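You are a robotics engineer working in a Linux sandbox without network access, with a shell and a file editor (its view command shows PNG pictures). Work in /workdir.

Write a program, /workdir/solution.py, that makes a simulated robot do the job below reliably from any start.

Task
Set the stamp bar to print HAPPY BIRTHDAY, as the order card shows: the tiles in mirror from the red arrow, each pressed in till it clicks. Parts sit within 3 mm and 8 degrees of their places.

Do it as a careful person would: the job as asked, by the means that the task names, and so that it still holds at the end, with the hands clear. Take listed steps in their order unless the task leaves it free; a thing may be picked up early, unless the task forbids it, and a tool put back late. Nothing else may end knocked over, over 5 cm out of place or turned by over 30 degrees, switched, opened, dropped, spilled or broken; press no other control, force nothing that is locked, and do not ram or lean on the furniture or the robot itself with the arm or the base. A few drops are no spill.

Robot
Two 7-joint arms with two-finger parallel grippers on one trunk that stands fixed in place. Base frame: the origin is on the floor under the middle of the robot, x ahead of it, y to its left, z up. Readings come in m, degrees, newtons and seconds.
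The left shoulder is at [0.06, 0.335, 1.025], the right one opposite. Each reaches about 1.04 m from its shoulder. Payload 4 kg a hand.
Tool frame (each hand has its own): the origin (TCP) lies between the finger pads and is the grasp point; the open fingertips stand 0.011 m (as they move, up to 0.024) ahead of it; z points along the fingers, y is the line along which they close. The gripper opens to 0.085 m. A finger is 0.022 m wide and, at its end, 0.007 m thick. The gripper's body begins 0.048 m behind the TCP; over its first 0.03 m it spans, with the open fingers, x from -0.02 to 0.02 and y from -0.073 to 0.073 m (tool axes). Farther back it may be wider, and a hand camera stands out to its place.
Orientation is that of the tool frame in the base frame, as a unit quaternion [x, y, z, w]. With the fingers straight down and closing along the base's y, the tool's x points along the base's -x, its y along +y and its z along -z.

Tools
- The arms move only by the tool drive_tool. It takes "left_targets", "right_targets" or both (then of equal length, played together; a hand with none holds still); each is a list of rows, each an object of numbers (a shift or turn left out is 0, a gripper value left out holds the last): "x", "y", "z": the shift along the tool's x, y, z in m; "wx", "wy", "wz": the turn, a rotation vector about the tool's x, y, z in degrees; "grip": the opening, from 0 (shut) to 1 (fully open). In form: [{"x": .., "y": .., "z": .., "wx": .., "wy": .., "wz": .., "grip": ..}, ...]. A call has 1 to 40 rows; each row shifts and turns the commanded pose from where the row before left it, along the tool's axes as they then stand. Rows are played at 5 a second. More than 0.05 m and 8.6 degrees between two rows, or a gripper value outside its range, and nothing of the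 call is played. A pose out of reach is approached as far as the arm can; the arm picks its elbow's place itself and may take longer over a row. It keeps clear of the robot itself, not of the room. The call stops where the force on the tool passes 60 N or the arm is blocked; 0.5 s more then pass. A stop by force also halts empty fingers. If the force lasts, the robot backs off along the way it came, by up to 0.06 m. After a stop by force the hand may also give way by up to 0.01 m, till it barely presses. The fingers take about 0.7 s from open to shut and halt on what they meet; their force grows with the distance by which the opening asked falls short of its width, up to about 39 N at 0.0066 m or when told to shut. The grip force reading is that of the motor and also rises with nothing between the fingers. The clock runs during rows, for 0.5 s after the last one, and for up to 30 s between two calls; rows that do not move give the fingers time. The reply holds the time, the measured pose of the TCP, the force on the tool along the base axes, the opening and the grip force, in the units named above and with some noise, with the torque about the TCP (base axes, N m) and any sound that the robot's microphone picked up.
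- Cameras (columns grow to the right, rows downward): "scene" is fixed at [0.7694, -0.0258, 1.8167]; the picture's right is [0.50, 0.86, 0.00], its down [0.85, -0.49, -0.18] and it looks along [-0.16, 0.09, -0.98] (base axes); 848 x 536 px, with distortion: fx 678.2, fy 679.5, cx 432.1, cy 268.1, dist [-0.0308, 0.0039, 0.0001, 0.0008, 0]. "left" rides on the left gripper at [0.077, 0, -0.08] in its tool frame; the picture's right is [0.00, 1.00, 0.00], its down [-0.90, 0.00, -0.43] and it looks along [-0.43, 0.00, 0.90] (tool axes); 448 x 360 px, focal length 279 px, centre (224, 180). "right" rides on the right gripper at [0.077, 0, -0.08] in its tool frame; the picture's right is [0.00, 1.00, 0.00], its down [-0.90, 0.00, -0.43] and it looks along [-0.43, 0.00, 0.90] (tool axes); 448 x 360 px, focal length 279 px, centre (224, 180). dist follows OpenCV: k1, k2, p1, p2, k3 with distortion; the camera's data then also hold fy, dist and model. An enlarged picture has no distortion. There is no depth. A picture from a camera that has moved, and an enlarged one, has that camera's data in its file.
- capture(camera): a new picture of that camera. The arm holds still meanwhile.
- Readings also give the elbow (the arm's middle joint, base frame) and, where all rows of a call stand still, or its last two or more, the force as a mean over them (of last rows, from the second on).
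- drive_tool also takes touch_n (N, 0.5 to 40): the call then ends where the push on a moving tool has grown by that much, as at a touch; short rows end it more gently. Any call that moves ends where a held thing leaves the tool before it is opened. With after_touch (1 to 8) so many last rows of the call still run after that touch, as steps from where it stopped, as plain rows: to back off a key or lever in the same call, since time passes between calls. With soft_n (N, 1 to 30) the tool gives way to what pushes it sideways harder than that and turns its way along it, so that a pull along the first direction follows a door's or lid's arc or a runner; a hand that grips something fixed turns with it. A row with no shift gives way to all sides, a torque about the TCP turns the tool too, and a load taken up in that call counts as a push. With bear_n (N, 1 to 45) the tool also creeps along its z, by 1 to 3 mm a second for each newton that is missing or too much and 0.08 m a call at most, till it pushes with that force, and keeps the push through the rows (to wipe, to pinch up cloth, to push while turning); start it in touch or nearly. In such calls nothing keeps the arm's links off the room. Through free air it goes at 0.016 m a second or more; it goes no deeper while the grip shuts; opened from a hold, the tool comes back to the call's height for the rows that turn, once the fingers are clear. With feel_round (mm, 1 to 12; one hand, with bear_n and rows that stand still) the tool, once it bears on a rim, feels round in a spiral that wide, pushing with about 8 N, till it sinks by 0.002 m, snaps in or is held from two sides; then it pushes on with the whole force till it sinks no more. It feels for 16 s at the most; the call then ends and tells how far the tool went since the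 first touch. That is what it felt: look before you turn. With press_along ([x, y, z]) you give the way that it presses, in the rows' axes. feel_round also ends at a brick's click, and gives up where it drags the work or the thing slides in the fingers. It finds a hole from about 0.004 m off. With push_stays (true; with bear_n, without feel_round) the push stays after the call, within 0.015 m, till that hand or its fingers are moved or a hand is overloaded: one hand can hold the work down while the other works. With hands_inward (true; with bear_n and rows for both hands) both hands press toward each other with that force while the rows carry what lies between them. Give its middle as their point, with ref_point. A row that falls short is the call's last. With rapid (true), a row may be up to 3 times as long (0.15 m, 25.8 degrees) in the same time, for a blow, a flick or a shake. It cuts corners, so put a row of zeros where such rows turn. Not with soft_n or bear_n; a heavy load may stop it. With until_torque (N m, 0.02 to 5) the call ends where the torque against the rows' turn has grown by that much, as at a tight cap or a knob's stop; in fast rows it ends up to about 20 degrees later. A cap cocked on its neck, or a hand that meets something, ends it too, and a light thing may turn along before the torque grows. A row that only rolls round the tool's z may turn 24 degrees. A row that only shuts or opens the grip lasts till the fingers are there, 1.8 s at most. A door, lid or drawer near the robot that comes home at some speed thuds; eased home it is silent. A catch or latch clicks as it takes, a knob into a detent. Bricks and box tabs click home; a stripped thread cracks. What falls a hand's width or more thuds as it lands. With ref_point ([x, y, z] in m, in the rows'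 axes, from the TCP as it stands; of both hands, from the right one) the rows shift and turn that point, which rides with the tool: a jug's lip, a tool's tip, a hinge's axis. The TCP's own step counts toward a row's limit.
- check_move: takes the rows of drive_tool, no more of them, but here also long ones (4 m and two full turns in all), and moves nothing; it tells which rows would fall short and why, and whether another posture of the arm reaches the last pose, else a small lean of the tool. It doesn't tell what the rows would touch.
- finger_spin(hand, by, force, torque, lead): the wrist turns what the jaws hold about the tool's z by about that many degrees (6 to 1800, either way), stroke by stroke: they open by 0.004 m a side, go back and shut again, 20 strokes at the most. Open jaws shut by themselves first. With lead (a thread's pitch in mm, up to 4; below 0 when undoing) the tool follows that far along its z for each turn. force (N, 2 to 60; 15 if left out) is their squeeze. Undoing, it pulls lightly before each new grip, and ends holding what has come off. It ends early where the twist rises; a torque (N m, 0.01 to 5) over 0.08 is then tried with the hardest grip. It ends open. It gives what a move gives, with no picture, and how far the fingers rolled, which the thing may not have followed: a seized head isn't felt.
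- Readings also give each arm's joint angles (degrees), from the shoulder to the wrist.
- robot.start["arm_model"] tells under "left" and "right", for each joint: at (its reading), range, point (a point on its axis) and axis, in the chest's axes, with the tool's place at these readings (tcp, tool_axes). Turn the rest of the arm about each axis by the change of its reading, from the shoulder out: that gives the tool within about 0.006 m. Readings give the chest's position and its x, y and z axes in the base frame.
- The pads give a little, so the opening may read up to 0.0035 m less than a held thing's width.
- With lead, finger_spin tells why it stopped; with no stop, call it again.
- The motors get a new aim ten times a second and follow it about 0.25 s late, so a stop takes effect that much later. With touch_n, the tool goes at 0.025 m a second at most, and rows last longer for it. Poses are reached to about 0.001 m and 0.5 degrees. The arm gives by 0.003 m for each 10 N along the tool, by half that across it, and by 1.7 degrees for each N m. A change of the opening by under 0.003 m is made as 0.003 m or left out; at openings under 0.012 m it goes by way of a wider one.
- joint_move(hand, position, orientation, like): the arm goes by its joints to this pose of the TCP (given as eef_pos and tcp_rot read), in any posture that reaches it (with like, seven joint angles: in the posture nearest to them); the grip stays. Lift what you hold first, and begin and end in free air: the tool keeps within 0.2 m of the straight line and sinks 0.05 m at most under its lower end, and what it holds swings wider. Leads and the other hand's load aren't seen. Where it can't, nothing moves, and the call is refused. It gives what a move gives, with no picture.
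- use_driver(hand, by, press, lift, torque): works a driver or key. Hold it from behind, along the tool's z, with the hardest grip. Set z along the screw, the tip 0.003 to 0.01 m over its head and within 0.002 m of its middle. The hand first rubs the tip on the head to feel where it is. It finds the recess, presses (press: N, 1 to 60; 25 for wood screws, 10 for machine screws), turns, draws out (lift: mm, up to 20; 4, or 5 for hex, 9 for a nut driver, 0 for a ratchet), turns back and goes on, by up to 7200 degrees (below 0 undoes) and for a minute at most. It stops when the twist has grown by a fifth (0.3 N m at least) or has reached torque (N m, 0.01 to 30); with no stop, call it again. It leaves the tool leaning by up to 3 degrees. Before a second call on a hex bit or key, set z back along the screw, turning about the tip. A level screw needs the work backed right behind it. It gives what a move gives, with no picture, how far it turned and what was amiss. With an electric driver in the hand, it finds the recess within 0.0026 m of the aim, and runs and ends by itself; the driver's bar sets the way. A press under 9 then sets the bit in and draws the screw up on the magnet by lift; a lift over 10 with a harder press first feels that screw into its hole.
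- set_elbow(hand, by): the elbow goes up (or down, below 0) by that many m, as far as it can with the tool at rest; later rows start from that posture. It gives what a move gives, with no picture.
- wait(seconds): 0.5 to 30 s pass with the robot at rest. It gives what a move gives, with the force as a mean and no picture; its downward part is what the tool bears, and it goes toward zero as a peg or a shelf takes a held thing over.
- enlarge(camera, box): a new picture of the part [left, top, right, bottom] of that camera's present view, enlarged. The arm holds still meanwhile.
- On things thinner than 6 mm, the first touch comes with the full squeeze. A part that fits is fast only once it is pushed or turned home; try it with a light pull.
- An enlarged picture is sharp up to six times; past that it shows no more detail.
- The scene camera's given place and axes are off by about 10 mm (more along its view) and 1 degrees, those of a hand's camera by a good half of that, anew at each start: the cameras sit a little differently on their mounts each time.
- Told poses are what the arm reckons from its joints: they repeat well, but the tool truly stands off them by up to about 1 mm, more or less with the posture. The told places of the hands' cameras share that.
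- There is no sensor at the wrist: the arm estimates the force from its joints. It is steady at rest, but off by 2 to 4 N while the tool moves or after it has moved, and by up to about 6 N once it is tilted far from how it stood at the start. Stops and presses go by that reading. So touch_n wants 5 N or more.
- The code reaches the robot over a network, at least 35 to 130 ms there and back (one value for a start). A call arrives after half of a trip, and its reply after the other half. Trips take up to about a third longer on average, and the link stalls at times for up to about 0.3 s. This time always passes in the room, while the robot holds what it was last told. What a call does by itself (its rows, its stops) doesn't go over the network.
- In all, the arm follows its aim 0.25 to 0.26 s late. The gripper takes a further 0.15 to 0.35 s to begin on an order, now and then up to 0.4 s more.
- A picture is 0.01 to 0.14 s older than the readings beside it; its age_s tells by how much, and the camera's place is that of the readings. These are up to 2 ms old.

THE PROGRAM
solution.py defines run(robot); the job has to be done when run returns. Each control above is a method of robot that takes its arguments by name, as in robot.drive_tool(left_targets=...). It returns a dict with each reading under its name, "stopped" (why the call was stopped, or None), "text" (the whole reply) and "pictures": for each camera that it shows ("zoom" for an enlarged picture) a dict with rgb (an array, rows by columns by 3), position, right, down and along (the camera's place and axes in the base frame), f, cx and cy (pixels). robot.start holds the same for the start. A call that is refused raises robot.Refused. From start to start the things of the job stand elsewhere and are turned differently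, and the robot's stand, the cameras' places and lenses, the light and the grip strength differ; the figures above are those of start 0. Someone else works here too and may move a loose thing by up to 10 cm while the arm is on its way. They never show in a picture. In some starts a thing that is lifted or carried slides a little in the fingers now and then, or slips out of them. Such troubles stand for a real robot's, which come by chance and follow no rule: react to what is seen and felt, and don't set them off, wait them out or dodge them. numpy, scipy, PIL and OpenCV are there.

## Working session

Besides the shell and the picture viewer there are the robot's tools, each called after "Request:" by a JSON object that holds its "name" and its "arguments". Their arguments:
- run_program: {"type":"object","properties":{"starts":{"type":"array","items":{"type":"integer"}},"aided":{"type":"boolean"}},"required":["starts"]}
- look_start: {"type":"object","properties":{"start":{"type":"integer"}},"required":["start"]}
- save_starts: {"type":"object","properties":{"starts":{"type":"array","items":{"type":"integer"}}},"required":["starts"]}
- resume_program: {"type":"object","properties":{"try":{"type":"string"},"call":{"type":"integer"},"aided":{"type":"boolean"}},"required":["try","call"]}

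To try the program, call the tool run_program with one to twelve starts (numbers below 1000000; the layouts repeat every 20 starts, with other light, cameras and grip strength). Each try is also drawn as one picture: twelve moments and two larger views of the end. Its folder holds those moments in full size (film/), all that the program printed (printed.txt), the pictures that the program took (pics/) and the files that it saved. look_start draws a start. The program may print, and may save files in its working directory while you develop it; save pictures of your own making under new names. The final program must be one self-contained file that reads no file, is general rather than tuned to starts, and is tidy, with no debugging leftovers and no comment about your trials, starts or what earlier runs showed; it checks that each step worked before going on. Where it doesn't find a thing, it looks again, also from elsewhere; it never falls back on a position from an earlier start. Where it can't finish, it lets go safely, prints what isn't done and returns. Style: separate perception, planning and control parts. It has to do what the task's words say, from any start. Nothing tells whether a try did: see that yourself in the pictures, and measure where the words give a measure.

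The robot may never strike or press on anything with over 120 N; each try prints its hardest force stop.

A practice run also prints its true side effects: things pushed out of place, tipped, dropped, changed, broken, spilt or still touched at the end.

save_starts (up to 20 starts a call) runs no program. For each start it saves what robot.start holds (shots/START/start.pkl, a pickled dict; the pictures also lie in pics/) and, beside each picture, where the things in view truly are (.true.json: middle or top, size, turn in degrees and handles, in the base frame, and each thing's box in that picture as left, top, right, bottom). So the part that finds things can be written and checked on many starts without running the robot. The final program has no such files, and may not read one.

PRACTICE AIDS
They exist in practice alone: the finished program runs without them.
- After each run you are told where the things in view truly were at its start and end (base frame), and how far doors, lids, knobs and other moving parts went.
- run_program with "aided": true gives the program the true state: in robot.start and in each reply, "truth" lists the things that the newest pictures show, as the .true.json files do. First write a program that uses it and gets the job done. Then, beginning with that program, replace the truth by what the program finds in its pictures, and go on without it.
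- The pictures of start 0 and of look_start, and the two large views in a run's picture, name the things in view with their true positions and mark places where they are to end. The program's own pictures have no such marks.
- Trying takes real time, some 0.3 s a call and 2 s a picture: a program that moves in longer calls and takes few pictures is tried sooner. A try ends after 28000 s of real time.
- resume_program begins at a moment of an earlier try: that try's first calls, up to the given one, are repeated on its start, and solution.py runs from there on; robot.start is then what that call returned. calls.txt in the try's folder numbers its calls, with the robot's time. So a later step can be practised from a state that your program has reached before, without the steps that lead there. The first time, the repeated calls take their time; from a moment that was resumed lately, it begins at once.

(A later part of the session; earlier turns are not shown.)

Request:
{"name": "run_program", "arguments": {"starts": [300,301,302,303,304,305,306,307,308,309,310,311]}}

```text
start 300: the program ran to its end; ended at 944 s after 588 calls; force stops 0; side effects: none; picture: runs/032_start300/film.png
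truly, at the start (base frame, m): stamp bar middle [0.65, 0.08, 0.769], turned -90.0 degrees; stamp tile middle [0.596, 0.119, 0.773], turned 65.0 degrees; stamp tile middle [0.562, 0.525, 0.771], turned -175.0 degrees; stamp tile middle [0.68, -0.307, 0.771], turned 17.0 degrees; stamp tile middle [0.526, -0.325, 0.771], turned 17.0 degrees; stamp tile middle [0.72, -0.189, 0.771], turned 149.0 degrees; stamp tile middle [0.804, -0.148, 0.771], turned 66.0 degrees; stamp tile middle [0.732, 0.479, 0.771], turned 69.0 degrees; stamp tile middle [0.73, 0.245, 0.771], turned -132.0 degrees; stamp tile middle [0.486, -0.089, 0.771], turned 100.0 degrees; stamp tile middle [0.708, -0.041, 0.771], turned 162.0 degrees; stamp tile middle [0.492, 0.284, 0.771], turned -114.0 degrees; stamp tile middle [0.738, 0.365, 0.771], turned 117.0 degrees; stamp tile middle [0.587, 0.165, 0.773], turned -115.0 degrees; stamp tile middle [0.487, -0.239, 0.771], turned -45.0 degrees; stamp tile middle [0.542, 0.313, 0.777], turned -90.0 degrees
truly, at the end (base frame, m): stamp bar middle [0.649, 0.083, 0.769], turned -90.0 degrees; stamp tile middle [0.65, 0.159, 0.783], turned -90.0 degrees; stamp tile middle [0.649, -0.035, 0.783], turned -90.0 degrees; stamp tile middle [0.649, 0.008, 0.783], turned -90.0 degrees; stamp tile middle [0.649, -0.014, 0.783], turned -90.0 degrees; stamp tile middle [0.65, 0.224, 0.783], turned -90.0 degrees; stamp tile middle [0.649, 0.051, 0.783], turned -90.0 degrees; stamp tile middle [0.649, 0.072, 0.783], turned -90.0 degrees; stamp tile middle [0.649, 0.094, 0.783], turned 90.0 degrees; stamp tile middle [0.649, 0.116, 0.783], turned -90.0 degrees; stamp tile middle [0.649, 0.137, 0.783], turned -90.0 degrees; stamp tile middle [0.649, -0.057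, 0.783], turned -90.0 degrees; stamp tile middle [0.65, 0.18, 0.783], turned -90.0 degrees; stamp tile middle [0.65, 0.202, 0.783], turned -91.0 degrees; stamp tile middle [0.649, 0.029, 0.783], turned -90.0 degrees; stamp tile middle [0.542, 0.313, 0.777], turned -90.0 degrees
truly, parts that move: spray bottle trigger turns from 0 (shut) to 20 (open) degrees: -0 at the start, -0 to -0 on the way, -0 at the end
The bar is set: every tile has been pressed home.

start 301: the program ran to its end; ended at 775 s after 488 calls; force stops 0; side effects: none; picture: runs/032_start301/film.png
truly, at the start (base frame, m): stamp bar middle [0.535, 0.05, 0.771], turned 106.0 degrees; stamp tile middle [0.5, 0.263, 0.777], turned -90.0 degrees; stamp tile middle [0.434, 0.429, 0.771], turned -98.0 degrees; stamp tile middle [0.556, -0.374, 0.771], turned 172.0 degrees; stamp tile middle [0.481, -0.375, 0.771], turned -131.0 degrees; stamp tile middle [0.392, -0.333, 0.771], turned 135.0 degrees; stamp tile middle [0.388, -0.236, 0.771], turned -82.0 degrees; stamp tile middle [0.397, 0.382, 0.771], turned -82.0 degrees; stamp tile middle [0.405, 0.135, 0.771], turned 156.0 degrees; stamp tile middle [0.664, -0.243, 0.771], turned 81.0 degrees; stamp tile middle [0.404, 0.032, 0.771], turned -166.0 degrees; stamp tile middle [0.509, 0.46, 0.771], turned -76.0 degrees; stamp tile middle [0.642, 0.417, 0.771], turned -65.0 degrees; stamp tile middle [0.598, 0.333, 0.773], turned -53.0 degrees; stamp tile middle [0.627, -0.304, 0.771], turned -91.0 degrees; spray bottle trigger middle [0.728, -0.308, 0.985], turned to -0.0 degrees (shut 0.0, open 20.0)
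truly, at the end (base frame, m): stamp bar middle [0.536, 0.051, 0.771], turned 106.0 degrees; stamp tile middle [0.498, 0.186, 0.785], turned -74.0 degrees; stamp tile middle [0.504, 0.165, 0.785], turned 106.0 degrees; stamp tile middle [0.515, 0.124, 0.785], turned 106.0 degrees; stamp tile middle [0.51, 0.144, 0.785], turned 105.0 degrees; stamp tile middle [0.521, 0.103, 0.785], turned 106.0 degrees; stamp tile middle [0.527, 0.082, 0.785], turned 106.0 degrees; stamp tile middle [0.533, 0.061, 0.785], turned 106.0 degrees; stamp tile middle [0.539, 0.041, 0.784], turned 106.0 degrees; stamp tile middle [0.545, 0.02, 0.784], turned 106.0 degrees; stamp tile middle [0.551, -0.001, 0.784], turned 106.0 degrees; stamp tile middle [0.557, -0.022, 0.784], turned -74.0 degrees; stamp tile middle [0.562, -0.043, 0.784], turned 106.0 degrees; stamp tile middle [0.568, -0.063, 0.784], turned 106.0 degrees; stamp tile middle [0.574, -0.084, 0.784], turned 106.0 degrees; stamp tile middle [0.499, 0.316, 0.777], turned -89.0 degrees
truly, parts that move: spray bottle trigger turns from 0 (shut) to 20 (open) degrees: -0 at the start, -0 to -0 on the way, -0 at the end
The bar is set: every tile has been pressed home.

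start 302: the program ran to its end; ended at 826 s after 508 calls; force stops 0; side effects: none; picture: runs/032_start302/film.png
truly, at the start (base frame, m): stamp bar middle [0.55, 0.03, 0.769], turned -90.0 degrees; stamp tile middle [0.431, 0.095, 0.773], turned -117.0 degrees; stamp tile middle [0.516, 0.429, 0.771], turned 62.0 degrees; stamp tile middle [0.406, -0.142, 0.773], turned -139.0 degrees; stamp tile middle [0.47, -0.391, 0.771], turned 143.0 degrees; stamp tile middle [0.574, -0.372, 0.771], turned 64.0 degrees; stamp tile middle [0.617, -0.093, 0.771], turned -166.0 degrees; stamp tile middle [0.403, 0.285, 0.771], turned 6.0 degrees; stamp tile middle [0.499, 0.121, 0.771], turned -4.0 degrees; stamp tile middle [0.384, 0.041, 0.771], turned -84.0 degrees; stamp tile middle [0.467, -0.098, 0.773], turned -132.0 degrees; stamp tile middle [0.419, 0.425, 0.771], turned 148.0 degrees; stamp tile middle [0.602, 0.349, 0.771], turned 149.0 degrees; stamp tile middle [0.449, 0.141, 0.773], turned 38.0 degrees; stamp tile middle [0.631, -0.2, 0.771], turned 61.0 degrees; stamp tile middle [0.442, 0.263, 0.777], turned -90.0 degrees
truly, at the end (base frame, m): stamp bar middle [0.552, 0.031, 0.769], turned -90.0 degrees; stamp tile middle [0.552, 0.106, 0.783], turned -90.0 degrees; stamp tile middle [0.551, -0.088, 0.783], turned -90.0 degrees; stamp tile middle [0.551, -0.067, 0.783], turned -90.0 degrees; stamp tile middle [0.551, -0.045, 0.783], turned -90.0 degrees; stamp tile middle [0.552, 0.171, 0.783], turned -90.0 degrees; stamp tile middle [0.551, -0.002, 0.783], turned -90.0 degrees; stamp tile middle [0.551, 0.02, 0.783], turned -90.0 degrees; stamp tile middle [0.552, 0.041, 0.783], turned -90.0 degrees; stamp tile middle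 [0.552, 0.063, 0.783], turned -90.0 degrees; stamp tile middle [0.552, 0.085, 0.783], turned -90.0 degrees; stamp tile middle [0.551, -0.11, 0.783], turned 90.0 degrees; stamp tile middle [0.552, 0.128, 0.783], turned -90.0 degrees; stamp tile middle [0.552, 0.149, 0.783], turned -90.0 degrees; stamp tile middle [0.551, -0.023, 0.783], turned -90.0 degrees; stamp tile middle [0.501, 0.316, 0.777], turned -90.0 degrees
truly, parts that move: spray bottle trigger turns from 0 (shut) to 20 (open) degrees: -0 at the start, -0 to -0 on the way, -0 at the end
The bar is set: every tile has been pressed home.

start 303: the program ran to its end; ended at 1303 s after 697 calls; force stops 0; side effects: none; picture: runs/032_start303/film.png
truly, at the start (base frame, m): stamp bar middle [0.574, 0.063, 0.771], turned -64.0 degrees; stamp tile middle [0.666, 0.26, 0.77], turned 77.0 degrees; stamp tile middle [0.483, 0.462, 0.771], turned 0.0 degrees; stamp tile middle [0.834, -0.16, 0.771], turned 36.0 degrees; stamp tile middle [0.65, -0.316, 0.771], turned -160.0 degrees; stamp tile middle [0.486, -0.19, 0.77], turned -31.0 degrees; stamp tile middle [0.53, -0.311, 0.771], turned 104.0 degrees; stamp tile middle [0.632, 0.526, 0.771], turned -164.0 degrees; stamp tile middle [0.74, 0.484, 0.771], turned -92.0 degrees; stamp tile middle [0.711, -0.058, 0.771], turned 132.0 degrees; stamp tile middle [0.589, -0.321, 0.771], turned -58.0 degrees; stamp tile middle [0.49, 0.322, 0.771], turned 132.0 degrees; stamp tile middle [0.805, 0.444, 0.771], turned 75.0 degrees; stamp tile middle [0.704, 0.228, 0.771], turned 12.0 degrees; stamp tile middle [0.489, -0.159, 0.771], turned 147.0 degrees; stamp tile middle [0.6, -0.257, 0.777], turned -90.0 degrees
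truly, at the end (base frame, m): stamp bar middle [0.58, 0.061, 0.771], turned -60.0 degrees; stamp tile middle [0.541, 0.126, 0.785], turned 120.0 degrees; stamp tile middle [0.639, -0.042, 0.785], turned -60.0 degrees; stamp tile middle [0.618, -0.005, 0.785], turned -60.0 degrees; stamp tile middle [0.628, -0.023, 0.785], turned -60.0 degrees; stamp tile middle [0.607, 0.014, 0.785], turned -60.0 degrees; stamp tile middle [0.596, 0.033, 0.785], turned -60.0 degrees; stamp tile middle [0.585, 0.051, 0.785], turned -60.0 degrees; stamp tile middle [0.574, 0.07, 0.785], turned 120.0 degrees; stamp tile middle [0.563, 0.089, 0.785], turned -60.0 degrees; stamp tile middle [0.552, 0.107, 0.785], turned -60.0 degrees; stamp tile middle [0.65, -0.061, 0.785], turned 120.0 degrees; stamp tile middle [0.531, 0.145, 0.785], turned -60.0 degrees; stamp tile middle [0.52, 0.163, 0.785], turned -60.0 degrees; stamp tile middle [0.509, 0.182, 0.785], turned -60.0 degrees; stamp tile middle [0.542, 0.313, 0.777], turned -90.0 degrees
truly, parts that move: spray bottle trigger turns from 0 (shut) to 20 (open) degrees: -0 at the start, -0 to -0 on the way, -0 at the end; turntable plate turns from 0 (shut) to 360 (open) degrees: -0 at the start, -0 to -0 on the way, -0 at the end
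slot 5 (Y): the tile has left the fingers
slot 5 (Y): the tile has left the fingers
slot 13 (A): the tile is not where it was
The bar is set: every tile has been pressed home.

start 304: the program ran to its end; ended at 923 s after 511 calls; force stops 0; side effects: none; picture: runs/032_start304/film.png
truly, at the start (base frame, m): stamp bar middle [0.434, -0.07, 0.771], turned -123.0 degrees; stamp tile middle [0.45, 0.118, 0.771], turned 139.0 degrees; stamp tile middle [0.58, 0.347, 0.771], turned -123.0 degrees; stamp tile middle [0.44, -0.491, 0.771], turned -7.0 degrees; stamp tile middle [0.487, -0.501, 0.771], turned 103.0 degrees; stamp tile middle [0.34, -0.47, 0.771], turned -161.0 degrees; stamp tile middle [0.388, -0.478, 0.771], turned 172.0 degrees; stamp tile middle [0.473, 0.356, 0.771], turned 133.0 degrees; stamp tile middle [0.339, 0.181, 0.771], turned -149.0 degrees; stamp tile middle [0.539, -0.258, 0.771], turned 134.0 degrees; stamp tile middle [0.541, -0.455, 0.771], turned 114.0 degrees; stamp tile middle [0.375, 0.357, 0.771], turned -158.0 degrees; stamp tile middle [0.333, 0.251, 0.771], turned 10.0 degrees; stamp tile middle [0.57, 0.289, 0.771], turned 128.0 degrees; stamp tile middle [0.606, -0.342, 0.771], turned 112.0 degrees; spray bottle trigger middle [0.678, -0.408, 0.985], turned to -0.0 degrees (shut 0.0, open 20.0)
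truly, at the end (base frame, m): stamp bar middle [0.433, -0.071, 0.771], turned -123.0 degrees; stamp tile middle [0.358, -0.189, 0.786], turned -123.0 degrees; stamp tile middle [0.369, -0.171, 0.786], turned -123.0 degrees; stamp tile middle [0.393, -0.134, 0.786], turned -123.0 degrees; stamp tile middle [0.381, -0.153, 0.786], turned -123.0 degrees; stamp tile middle [0.404, -0.116, 0.786], turned -123.0 degrees; stamp tile middle [0.416, -0.098, 0.785], turned -123.0 degrees; stamp tile middle [0.428, -0.08, 0.785], turned -123.0 degrees; stamp tile middle [0.439, -0.062, 0.785], turned -123.0 degrees; stamp tile middle [0.451, -0.044, 0.785], turned -123.0 degrees; stamp tile middle [0.462, -0.025, 0.785], turned -123.0 degrees; stamp tile middle [0.474, -0.007, 0.784], turned 57.0 degrees; stamp tile middle [0.486, 0.011, 0.784], turned -122.0 degrees; stamp tile middle [0.497, 0.029, 0.784], turned -123.0 degrees; stamp tile middle [0.509, 0.047, 0.784], turned -123.0 degrees; stamp tile middle [0.45, -0.407, 0.777], turned -90.0 degrees
truly, parts that move: spray bottle trigger turns from 0 (shut) to 20 (open) degrees: -0 at the start, -0 to -0 on the way, -0 at the end; turntable plate turns from 0 (shut) to 360 (open) degrees: -0 at the start, -0 to -0 on the way, -0 at the end
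The bar is set: every tile has been pressed home.

start 305: the program ran to its end; ended at 926 s after 545 calls; force stops 0; side effects: none; picture: runs/032_start305/film.png
truly, at the start (base frame, m): stamp bar middle [0.49, 0.012, 0.769], turned -86.0 degrees; stamp tile middle [0.345, 0.171, 0.771], turned -37.0 degrees; stamp tile middle [0.427, 0.427, 0.771], turned 77.0 degrees; stamp tile middle [0.355, -0.376, 0.771], turned -96.0 degrees; stamp tile middle [0.564, -0.358, 0.771], turned -129.0 degrees; stamp tile middle [0.402, 0.049, 0.773], turned 152.0 degrees; stamp tile middle [0.699, -0.217, 0.771], turned 101.0 degrees; stamp tile middle [0.555, 0.494, 0.771], turned -130.0 degrees; stamp tile middle [0.576, 0.14, 0.771], turned 136.0 degrees; stamp tile middle [0.368, -0.134, 0.773], turned 103.0 degrees; stamp tile middle [0.407, -0.022, 0.773], turned 100.0 degrees; stamp tile middle [0.59, 0.395, 0.771], turned -62.0 degrees; stamp tile middle [0.416, 0.177, 0.773], turned -143.0 degrees; stamp tile middle [0.389, 0.113, 0.773], turned 159.0 degrees; stamp tile middle [0.559, -0.071, 0.771], turned 174.0 degrees; spray bottle trigger middle [0.678, -0.308, 0.985], turned to -0.0 degrees (shut 0.0, open 20.0)
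truly, at the end (base frame, m): stamp bar middle [0.488, 0.011, 0.769], turned -87.0 degrees; stamp tile middle [0.496, -0.129, 0.783], turned -87.0 degrees; stamp tile middle [0.481, 0.13, 0.783], turned -87.0 degrees; stamp tile middle [0.493, -0.086, 0.783], turned -87.0 degrees; stamp tile middle [0.492, -0.064, 0.783], turned -86.0 degrees; stamp tile middle [0.491, -0.043, 0.783], turned -87.0 degrees; stamp tile middle [0.49, -0.021, 0.783], turned -87.0 degrees; stamp tile middle [0.489, 0.0, 0.783], turned -87.0 degrees; stamp tile middle [0.487, 0.022, 0.783], turned 93.0 degrees; stamp tile middle [0.486, 0.044, 0.783], turned -87.0 degrees; stamp tile middle [0.485, 0.065, 0.783], turned -87.0 degrees; stamp tile middle [0.484, 0.087, 0.783], turned -87.0 degrees; stamp tile middle [0.482, 0.108, 0.783], turned -87.0 degrees; stamp tile middle [0.495, -0.107, 0.783], turned -87.0 degrees; stamp tile middle [0.48, 0.151, 0.783], turned -87.0 degrees; stamp tile middle [0.45, 0.315, 0.777], turned -90.0 degrees
truly, parts that move: spray bottle trigger turns from 0 (shut) to 20 (open) degrees: -0 at the start, -0 to -0 on the way, -0 at the end
slot 13 (A): the tile has left the fingers
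The bar is set: every tile has been pressed home.

start 306: the program ran to its end; ended at 1735 s after 838 calls; force stops 0; side effects: none; picture: runs/032_start306/film.png
truly, at the start (base frame, m): stamp bar middle [0.563, -0.072, 0.769], turned -93.0 degrees; stamp tile middle [0.626, 0.16, 0.771], turned 46.0 degrees; stamp tile middle [0.384, 0.165, 0.771], turned -10.0 degrees; stamp tile middle [0.439, -0.156, 0.773], turned 71.0 degrees; stamp tile middle [0.487, -0.178, 0.773], turned -150.0 degrees; stamp tile middle [0.439, -0.099, 0.773], turned 131.0 degrees; stamp tile middle [0.417, -0.226, 0.771], turned 33.0 degrees; stamp tile middle [0.488, 0.009, 0.773], turned 100.0 degrees; stamp tile middle [0.438, 0.345, 0.771], turned 169.0 degrees; stamp tile middle [0.6, -0.487, 0.771], turned -80.0 degrees; stamp tile middle [0.577, -0.449, 0.773], turned 42.0 degrees; stamp tile middle [0.425, 0.113, 0.772], turned 112.0 degrees; stamp tile middle [0.445, 0.003, 0.773], turned 113.0 degrees; stamp tile middle [0.634, 0.031, 0.771], turned -151.0 degrees; stamp tile middle [0.503, -0.07, 0.772], turned -98.0 degrees; stamp tile middle [0.48, -0.416, 0.777], turned -87.0 degrees
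truly, at the end (base frame, m): stamp bar middle [0.564, -0.072, 0.769], turned -93.0 degrees; stamp tile middle [0.567, 0.003, 0.783], turned -92.0 degrees; stamp tile middle [0.569, 0.046, 0.783], turned -92.0 degrees; stamp tile middle [0.56, -0.148, 0.783], turned -92.0 degrees; stamp tile middle [0.559, -0.17, 0.783], turned -93.0 degrees; stamp tile middle [0.57, 0.068, 0.783], turned -92.0 degrees; stamp tile middle [0.562, -0.105, 0.783], turned -92.0 degrees; stamp tile middle [0.563, -0.083, 0.783], turned -93.0 degrees; stamp tile middle [0.564, -0.062, 0.783], turned 88.0 degrees; stamp tile middle [0.565, -0.04, 0.783], turned -93.0 degrees; stamp tile middle [0.566, -0.018, 0.783], turned -93.0 degrees; stamp tile middle [0.558, -0.213, 0.783], turned 88.0 degrees; stamp tile middle [0.568, 0.025, 0.783], turned -92.0 degrees; stamp tile middle [0.558, -0.191, 0.783], turned -92.0 degrees; stamp tile middle [0.561, -0.126, 0.783], turned -93.0 degrees; stamp tile middle [0.48, -0.416, 0.777], turned -87.0 degrees
truly, parts that move: spray bottle trigger turns from 0 (shut) to 20 (open) degrees: -0 at the start, -0 to -0 on the way, -0 at the end; turntable plate turns from 0 (shut) to 360 (open) degrees: -0 at the start, -0 to -0 on the way, -0 at the end
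slot 10 (T): the tile has left the fingers
slot 10 (T): the tile is not where it was
slot 10 (T): the tile is not where it was
slot 11 (H): the tile is not where it was
The bar is set: every tile has been pressed home.

start 307: the program ran to its end; ended at 1092 s after 570 calls; force stops 0; side effects: none; picture: runs/032_start307/film.png
truly, at the start (base frame, m): stamp bar middle [0.464, -0.036, 0.769], turned -87.0 degrees; stamp tile middle [0.511, 0.204, 0.771], turned 66.0 degrees; stamp tile middle [0.579, 0.091, 0.771], turned -139.0 degrees; stamp tile middle [0.574, -0.288, 0.771], turned -83.0 degrees; stamp tile middle [0.368, -0.089, 0.773], turned -48.0 degrees; stamp tile middle [0.488, -0.424, 0.771], turned 151.0 degrees; stamp tile middle [0.383, -0.182, 0.773], turned 95.0 degrees; stamp tile middle [0.354, 0.086, 0.773], turned -134.0 degrees; stamp tile middle [0.349, -0.027, 0.773], turned 157.0 degrees; stamp tile middle [0.37, -0.424, 0.771], turned 109.0 degrees; stamp tile middle [0.286, -0.332, 0.771], turned -120.0 degrees; stamp tile middle [0.312, 0.415, 0.771], turned 75.0 degrees; stamp tile middle [0.504, 0.273, 0.771], turned 147.0 degrees; stamp tile middle [0.425, 0.165, 0.77], turned 90.0 degrees; stamp tile middle [0.301, -0.43, 0.771], turned 171.0 degrees; spray bottle trigger middle [0.628, -0.358, 0.985], turned to -0.0 degrees (shut 0.0, open 20.0)
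truly, at the end (base frame, m): stamp bar middle [0.465, -0.037, 0.769], turned -87.0 degrees; stamp tile middle [0.46, 0.039, 0.783], turned 93.0 degrees; stamp tile middle [0.472, -0.155, 0.783], turned -87.0 degrees; stamp tile middle [0.469, -0.112, 0.783], turned -87.0 degrees; stamp tile middle [0.47, -0.134, 0.783], turned -87.0 degrees; stamp tile middle [0.468, -0.091, 0.783], turned -87.0 degrees; stamp tile middle [0.467, -0.069, 0.783], turned -87.0 degrees; stamp tile middle [0.465, -0.047, 0.783], turned -87.0 degrees; stamp tile middle [0.464, -0.026, 0.783], turned 93.0 degrees; stamp tile middle [0.463, -0.004, 0.783], turned -87.0 degrees; stamp tile middle [0.462, 0.017, 0.783], turned -87.0 degrees; stamp tile middle [0.473, -0.177, 0.783], turned 93.0 degrees; stamp tile middle [0.459, 0.06, 0.783], turned -87.0 degrees; stamp tile middle [0.458, 0.082, 0.783], turned -87.0 degrees; stamp tile middle [0.457, 0.103, 0.783], turned -87.0 degrees; spray bottle trigger middle [0.628, -0.358, 0.985], turned to -0.0 degrees (shut 0.0, open 20.0)
truly, parts that move: spray bottle trigger turns from 0 (shut) to 20 (open) degrees: -0 at the start, -0 to -0 on the way, -0 at the end; turntable plate turns from 0 (shut) to 360 (open) degrees: -0 at the start, -0 to -0 on the way, -0 at the end
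The bar is set: every tile has been pressed home.

start 308: the program ran to its end; ended at 1297 s after 631 calls; force stops 0; side effects: none; picture: runs/032_start308/film.png
truly, at the start (base frame, m): stamp bar middle [0.46, -0.078, 0.769], turned -97.0 degrees; stamp tile middle [0.556, 0.29, 0.771], turned 115.0 degrees; stamp tile middle [0.526, 0.183, 0.771], turned 155.0 degrees; stamp tile middle [0.3, -0.038, 0.771], turned -136.0 degrees; stamp tile middle [0.318, -0.107, 0.773], turned -157.0 degrees; stamp tile middle [0.453, -0.482, 0.771], turned -40.0 degrees; stamp tile middle [0.29, -0.286, 0.771], turned 46.0 degrees; stamp tile middle [0.37, -0.022, 0.773], turned 36.0 degrees; stamp tile middle [0.31, 0.02, 0.772], turned -108.0 degrees; stamp tile middle [0.364, -0.475, 0.771], turned 85.0 degrees; stamp tile middle [0.29, -0.188, 0.771], turned 86.0 degrees; stamp tile middle [0.35, 0.384, 0.771], turned 5.0 degrees; stamp tile middle [0.536, 0.074, 0.771], turned -36.0 degrees; stamp tile middle [0.444, 0.361, 0.771], turned 123.0 degrees; stamp tile middle [0.514, -0.472, 0.771], turned -2.0 degrees; spray bottle trigger middle [0.628, -0.408, 0.985], turned to -0.0 degrees (shut 0.0, open 20.0)
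truly, at the end (base frame, m): stamp bar middle [0.461, -0.077, 0.769], turned -97.0 degrees; stamp tile middle [0.47, -0.002, 0.783], turned -97.0 degrees; stamp tile middle [0.446, -0.195, 0.783], turned -97.0 degrees; stamp tile middle [0.452, -0.152, 0.783], turned -97.0 degrees; stamp tile middle [0.449, -0.174, 0.783], turned -97.0 degrees; stamp tile middle [0.454, -0.131, 0.783], turned -97.0 degrees; stamp tile middle [0.457, -0.109, 0.783], turned -97.0 degrees; stamp tile middle [0.459, -0.088, 0.783], turned -97.0 degrees; stamp tile middle [0.462, -0.067, 0.783], turned -97.0 degrees; stamp tile middle [0.465, -0.045, 0.783], turned -97.0 degrees; stamp tile middle [0.467, -0.024, 0.783], turned -97.0 degrees; stamp tile middle [0.444, -0.217, 0.783], turned 83.0 degrees; stamp tile middle [0.472, 0.019, 0.783], turned -97.0 degrees; stamp tile middle [0.475, 0.041, 0.783], turned -97.0 degrees; stamp tile middle [0.478, 0.062, 0.783], turned -97.0 degrees; spray bottle trigger middle [0.628, -0.408, 0.985], turned to -0.0 degrees (shut 0.0, open 20.0)
truly, parts that move: spray bottle trigger turns from 0 (shut) to 20 (open) degrees: -0 at the start, -0 to -0 on the way, -0 at the end; turntable plate turns from 0 (shut) to 360 (open) degrees: -0 at the start, -0 to -0 on the way, -0 at the end
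slot 2 (A): the tile has left the fingers
The bar is set: every tile has been pressed home.

start 309: the program ran to its end; ended at 1246 s after 683 calls; force stops 0; side effects: none; picture: runs/032_start309/film.png
truly, at the start (base frame, m): stamp bar middle [0.67, 0.083, 0.769], turned -93.0 degrees; stamp tile middle [0.602, 0.486, 0.771], turned 62.0 degrees; stamp tile middle [0.598, 0.244, 0.771], turned -125.0 degrees; stamp tile middle [0.827, -0.16, 0.771], turned 30.0 degrees; stamp tile middle [0.769, -0.171, 0.771], turned -73.0 degrees; stamp tile middle [0.535, -0.316, 0.771], turned 5.0 degrees; stamp tile middle [0.681, -0.337, 0.771], turned 109.0 degrees; stamp tile middle [0.512, 0.2, 0.773], turned -78.0 degrees; stamp tile middle [0.713, 0.5, 0.771], turned -16.0 degrees; stamp tile middle [0.585, -0.028, 0.773], turned -42.0 degrees; stamp tile middle [0.586, 0.141, 0.773], turned 20.0 degrees; stamp tile middle [0.545, 0.267, 0.771], turned 136.0 degrees; stamp tile middle [0.734, 0.194, 0.771], turned 169.0 degrees; stamp tile middle [0.491, 0.115, 0.771], turned 112.0 degrees; stamp tile middle [0.592, -0.112, 0.77], turned 115.0 degrees; stamp tile middle [0.6, -0.257, 0.777], turned -90.0 degrees
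truly, at the end (base frame, m): stamp bar middle [0.671, 0.083, 0.769], turned -93.0 degrees; stamp tile middle [0.675, 0.158, 0.783], turned -93.0 degrees; stamp tile middle [0.664, -0.036, 0.783], turned -93.0 degrees; stamp tile middle [0.666, 0.007, 0.783], turned -93.0 degrees; stamp tile middle [0.665, -0.014, 0.783], turned -93.0 degrees; stamp tile middle [0.668, 0.029, 0.783], turned -93.0 degrees; stamp tile middle [0.669, 0.051, 0.783], turned -93.0 degrees; stamp tile middle [0.67, 0.072, 0.783], turned -93.0 degrees; stamp tile middle [0.671, 0.094, 0.783], turned -93.0 degrees; stamp tile middle [0.672, 0.115, 0.783], turned -93.0 degrees; stamp tile middle [0.673, 0.137, 0.783], turned -93.0 degrees; stamp tile middle [0.663, -0.057, 0.783], turned -93.0 degrees; stamp tile middle [0.676, 0.18, 0.783], turned -93.0 degrees; stamp tile middle [0.677, 0.202, 0.783], turned -93.0 degrees; stamp tile middle [0.678, 0.223, 0.783], turned -93.0 degrees; stamp tile middle [0.542, 0.313, 0.777], turned -90.0 degrees
truly, parts that move: spray bottle trigger turns from 0 (shut) to 20 (open) degrees: -0 at the start, -0 to -0 on the way, -0 at the end
slot 3 (P): the tile is not where it was
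slot 8 (I): the tile has left the fingers
slot 14 (Y): the tile is not where it was
The bar is set: every tile has been pressed home.

start 310: the program ran to its end; ended at 1125 s after 621 calls; force stops 0; side effects: none; picture: runs/032_start310/film.png
truly, at the start (base frame, m): stamp bar middle [0.6, 0.03, 0.769], turned -90.0 degrees; stamp tile middle [0.541, 0.16, 0.771], turned 26.0 degrees; stamp tile middle [0.722, 0.136, 0.771], turned 162.0 degrees; stamp tile middle [0.536, -0.375, 0.771], turned 76.0 degrees; stamp tile middle [0.676, -0.301, 0.771], turned -28.0 degrees; stamp tile middle [0.456, -0.082, 0.773], turned 139.0 degrees; stamp tile middle [0.584, -0.386, 0.771], turned -176.0 degrees; stamp tile middle [0.687, 0.318, 0.771], turned 110.0 degrees; stamp tile middle [0.542, 0.051, 0.771], turned 148.0 degrees; stamp tile middle [0.461, -0.132, 0.773], turned 50.0 degrees; stamp tile middle [0.47, -0.022, 0.773], turned 147.0 degrees; stamp tile middle [0.437, 0.121, 0.773], turned 76.0 degrees; stamp tile middle [0.608, 0.22, 0.77], turned 44.0 degrees; stamp tile middle [0.453, 0.207, 0.771], turned -163.0 degrees; stamp tile middle [0.547, -0.065, 0.771], turned -109.0 degrees; stamp tile middle [0.55, -0.307, 0.777], turned -90.0 degrees
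truly, at the end (base frame, m): stamp bar middle [0.601, 0.03, 0.769], turned -90.0 degrees; stamp tile middle [0.601, -0.11, 0.783], turned 90.0 degrees; stamp tile middle [0.601, 0.149, 0.783], turned -90.0 degrees; stamp tile middle [0.601, -0.067, 0.783], turned -90.0 degrees; stamp tile middle [0.601, -0.045, 0.783], turned -90.0 degrees; stamp tile middle [0.601, -0.024, 0.783], turned -90.0 degrees; stamp tile middle [0.601, -0.002, 0.783], turned -90.0 degrees; stamp tile middle [0.601, 0.02, 0.783], turned -90.0 degrees; stamp tile middle [0.601, 0.041, 0.783], turned 90.0 degrees; stamp tile middle [0.601, 0.063, 0.783], turned -90.0 degrees; stamp tile middle [0.601, 0.084, 0.783], turned -90.0 degrees; stamp tile middle [0.601, 0.106, 0.783], turned 90.0 degrees; stamp tile middle [0.601, 0.128, 0.783], turned -90.0 degrees; stamp tile middle [0.601, -0.088, 0.783], turned -90.0 degrees; stamp tile middle [0.601, 0.171, 0.783], turned -90.0 degrees; stamp tile middle [0.478, 0.27, 0.777], turned -91.0 degrees
truly, parts that move: spray bottle trigger turns from 0 (shut) to 20 (open) degrees: -0 at the start, -0 to -0 on the way, -0 at the end
slot 5 (Y): the tile is not where it was
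slot 12 (D): the tile is not where it was
The bar is set: every tile has been pressed home.

start 311: the program ran to its end; ended at 1052 s after 551 calls; force stops 0; side effects: none; picture: runs/032_start311/film.png
truly, at the start (base frame, m): stamp bar middle [0.486, -0.118, 0.769], turned -87.0 degrees; stamp tile middle [0.341, 0.164, 0.771], turned -34.0 degrees; stamp tile middle [0.559, 0.286, 0.771], turned -32.0 degrees; stamp tile middle [0.354, -0.406, 0.773], turned -92.0 degrees; stamp tile middle [0.353, -0.194, 0.772], turned 75.0 degrees; stamp tile middle [0.366, -0.517, 0.771], turned 120.0 degrees; stamp tile middle [0.566, -0.227, 0.771], turned -18.0 degrees; stamp tile middle [0.338, -0.126, 0.771], turned -136.0 degrees; stamp tile middle [0.525, 0.359, 0.771], turned 0.0 degrees; stamp tile middle [0.407, -0.267, 0.773], turned -92.0 degrees; stamp tile middle [0.578, -0.357, 0.771], turned 140.0 degrees; stamp tile middle [0.381, 0.342, 0.771], turned 172.0 degrees; stamp tile middle [0.398, 0.293, 0.771], turned 157.0 degrees; stamp tile middle [0.618, -0.006, 0.771], turned 108.0 degrees; stamp tile middle [0.372, -0.06, 0.773], turned -169.0 degrees; turntable plate middle [0.712, 0.12, 0.871], turned to -0.0 degrees (shut 0.0, open 360.0)
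truly, at the end (base frame, m): stamp bar middle [0.486, -0.118, 0.769], turned -87.0 degrees; stamp tile middle [0.492, -0.258, 0.783], turned -87.0 degrees; stamp tile middle [0.491, -0.236, 0.783], turned -87.0 degrees; stamp tile middle [0.489, -0.193, 0.783], turned -88.0 degrees; stamp tile middle [0.49, -0.215, 0.783], turned -87.0 degrees; stamp tile middle [0.479, 0.023, 0.783], turned -87.0 degrees; stamp tile middle [0.487, -0.15, 0.783], turned -87.0 degrees; stamp tile middle [0.486, -0.128, 0.783], turned -87.0 degrees; stamp tile middle [0.485, -0.107, 0.783], turned -87.0 degrees; stamp tile middle [0.484, -0.085, 0.783], turned -87.0 degrees; stamp tile middle [0.483, -0.064, 0.783], turned -87.0 degrees; stamp tile middle [0.482, -0.042, 0.783], turned 93.0 degrees; stamp tile middle [0.481, -0.02, 0.783], turned -87.0 degrees; stamp tile middle [0.48, 0.001, 0.783], turned -87.0 degrees; stamp tile middle [0.488, -0.171, 0.783], turned -87.0 degrees; stamp tile middle [0.45, -0.457, 0.777], turned -90.0 degrees
truly, parts that move: turntable plate turns from 0 (shut) to 360 (open) degrees: -0 at the start, -0 to -0 on the way, -0 at the end; spray bottle trigger turns from 0 (shut) to 20 (open) degrees: -0 at the start, -0 to -0 on the way, -0 at the end
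slot 8 (I): the tile is not where it was
The bar is set: every tile has been pressed home.
```

View /workdir/runs/032_start306/film.png

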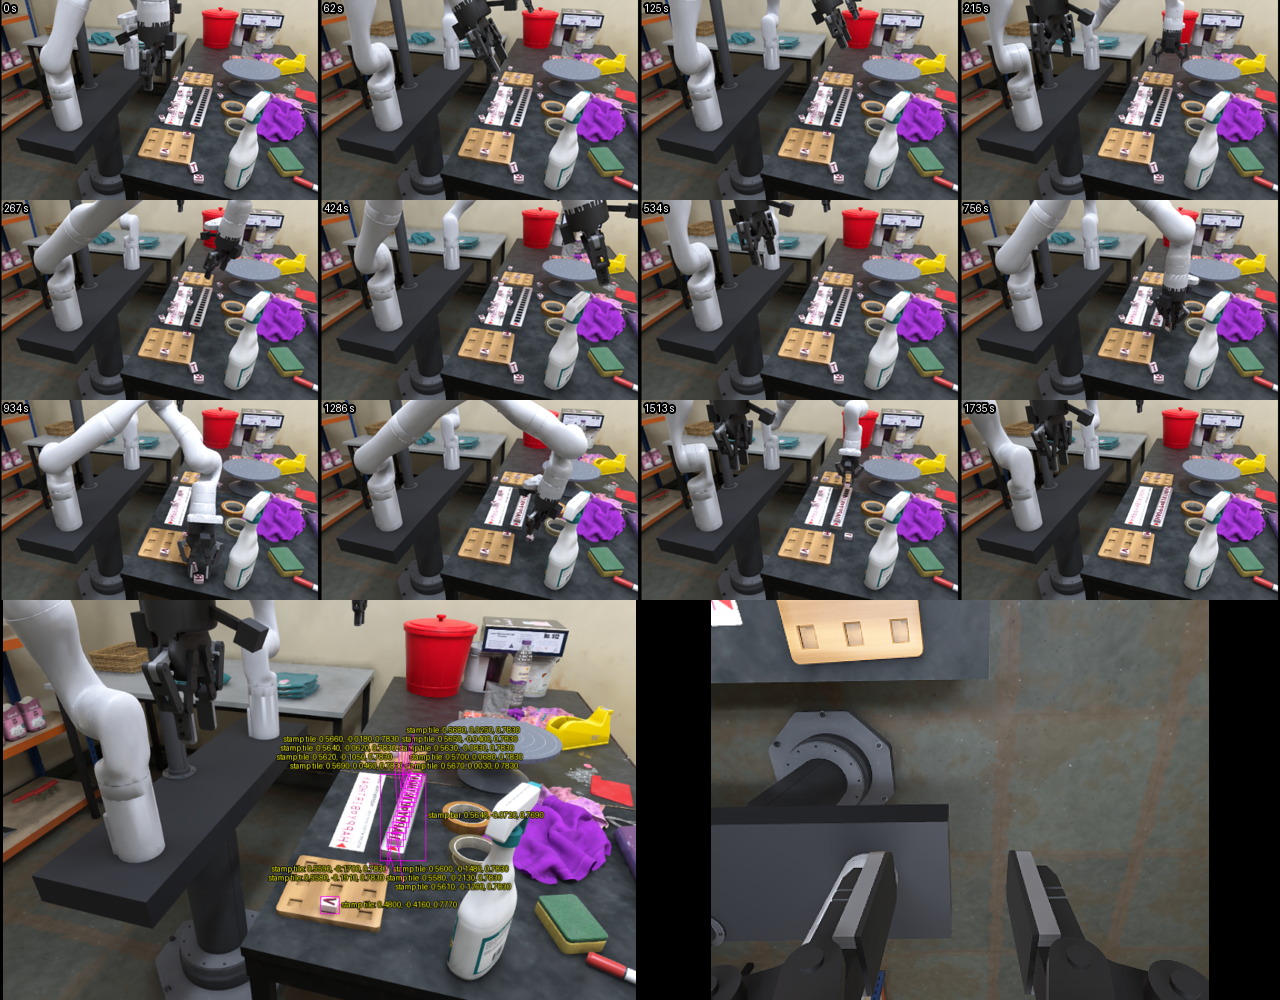

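```bash
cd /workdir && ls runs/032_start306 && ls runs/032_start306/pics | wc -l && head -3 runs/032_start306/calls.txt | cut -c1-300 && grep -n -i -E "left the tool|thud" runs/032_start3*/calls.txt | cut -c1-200
```

```text
calls.txt
film
film.png
pics
printed.txt
solution.py
704
1 1.4 s drive_tool
2 7.0 s drive_tool
3 7.1 s enlarge
```

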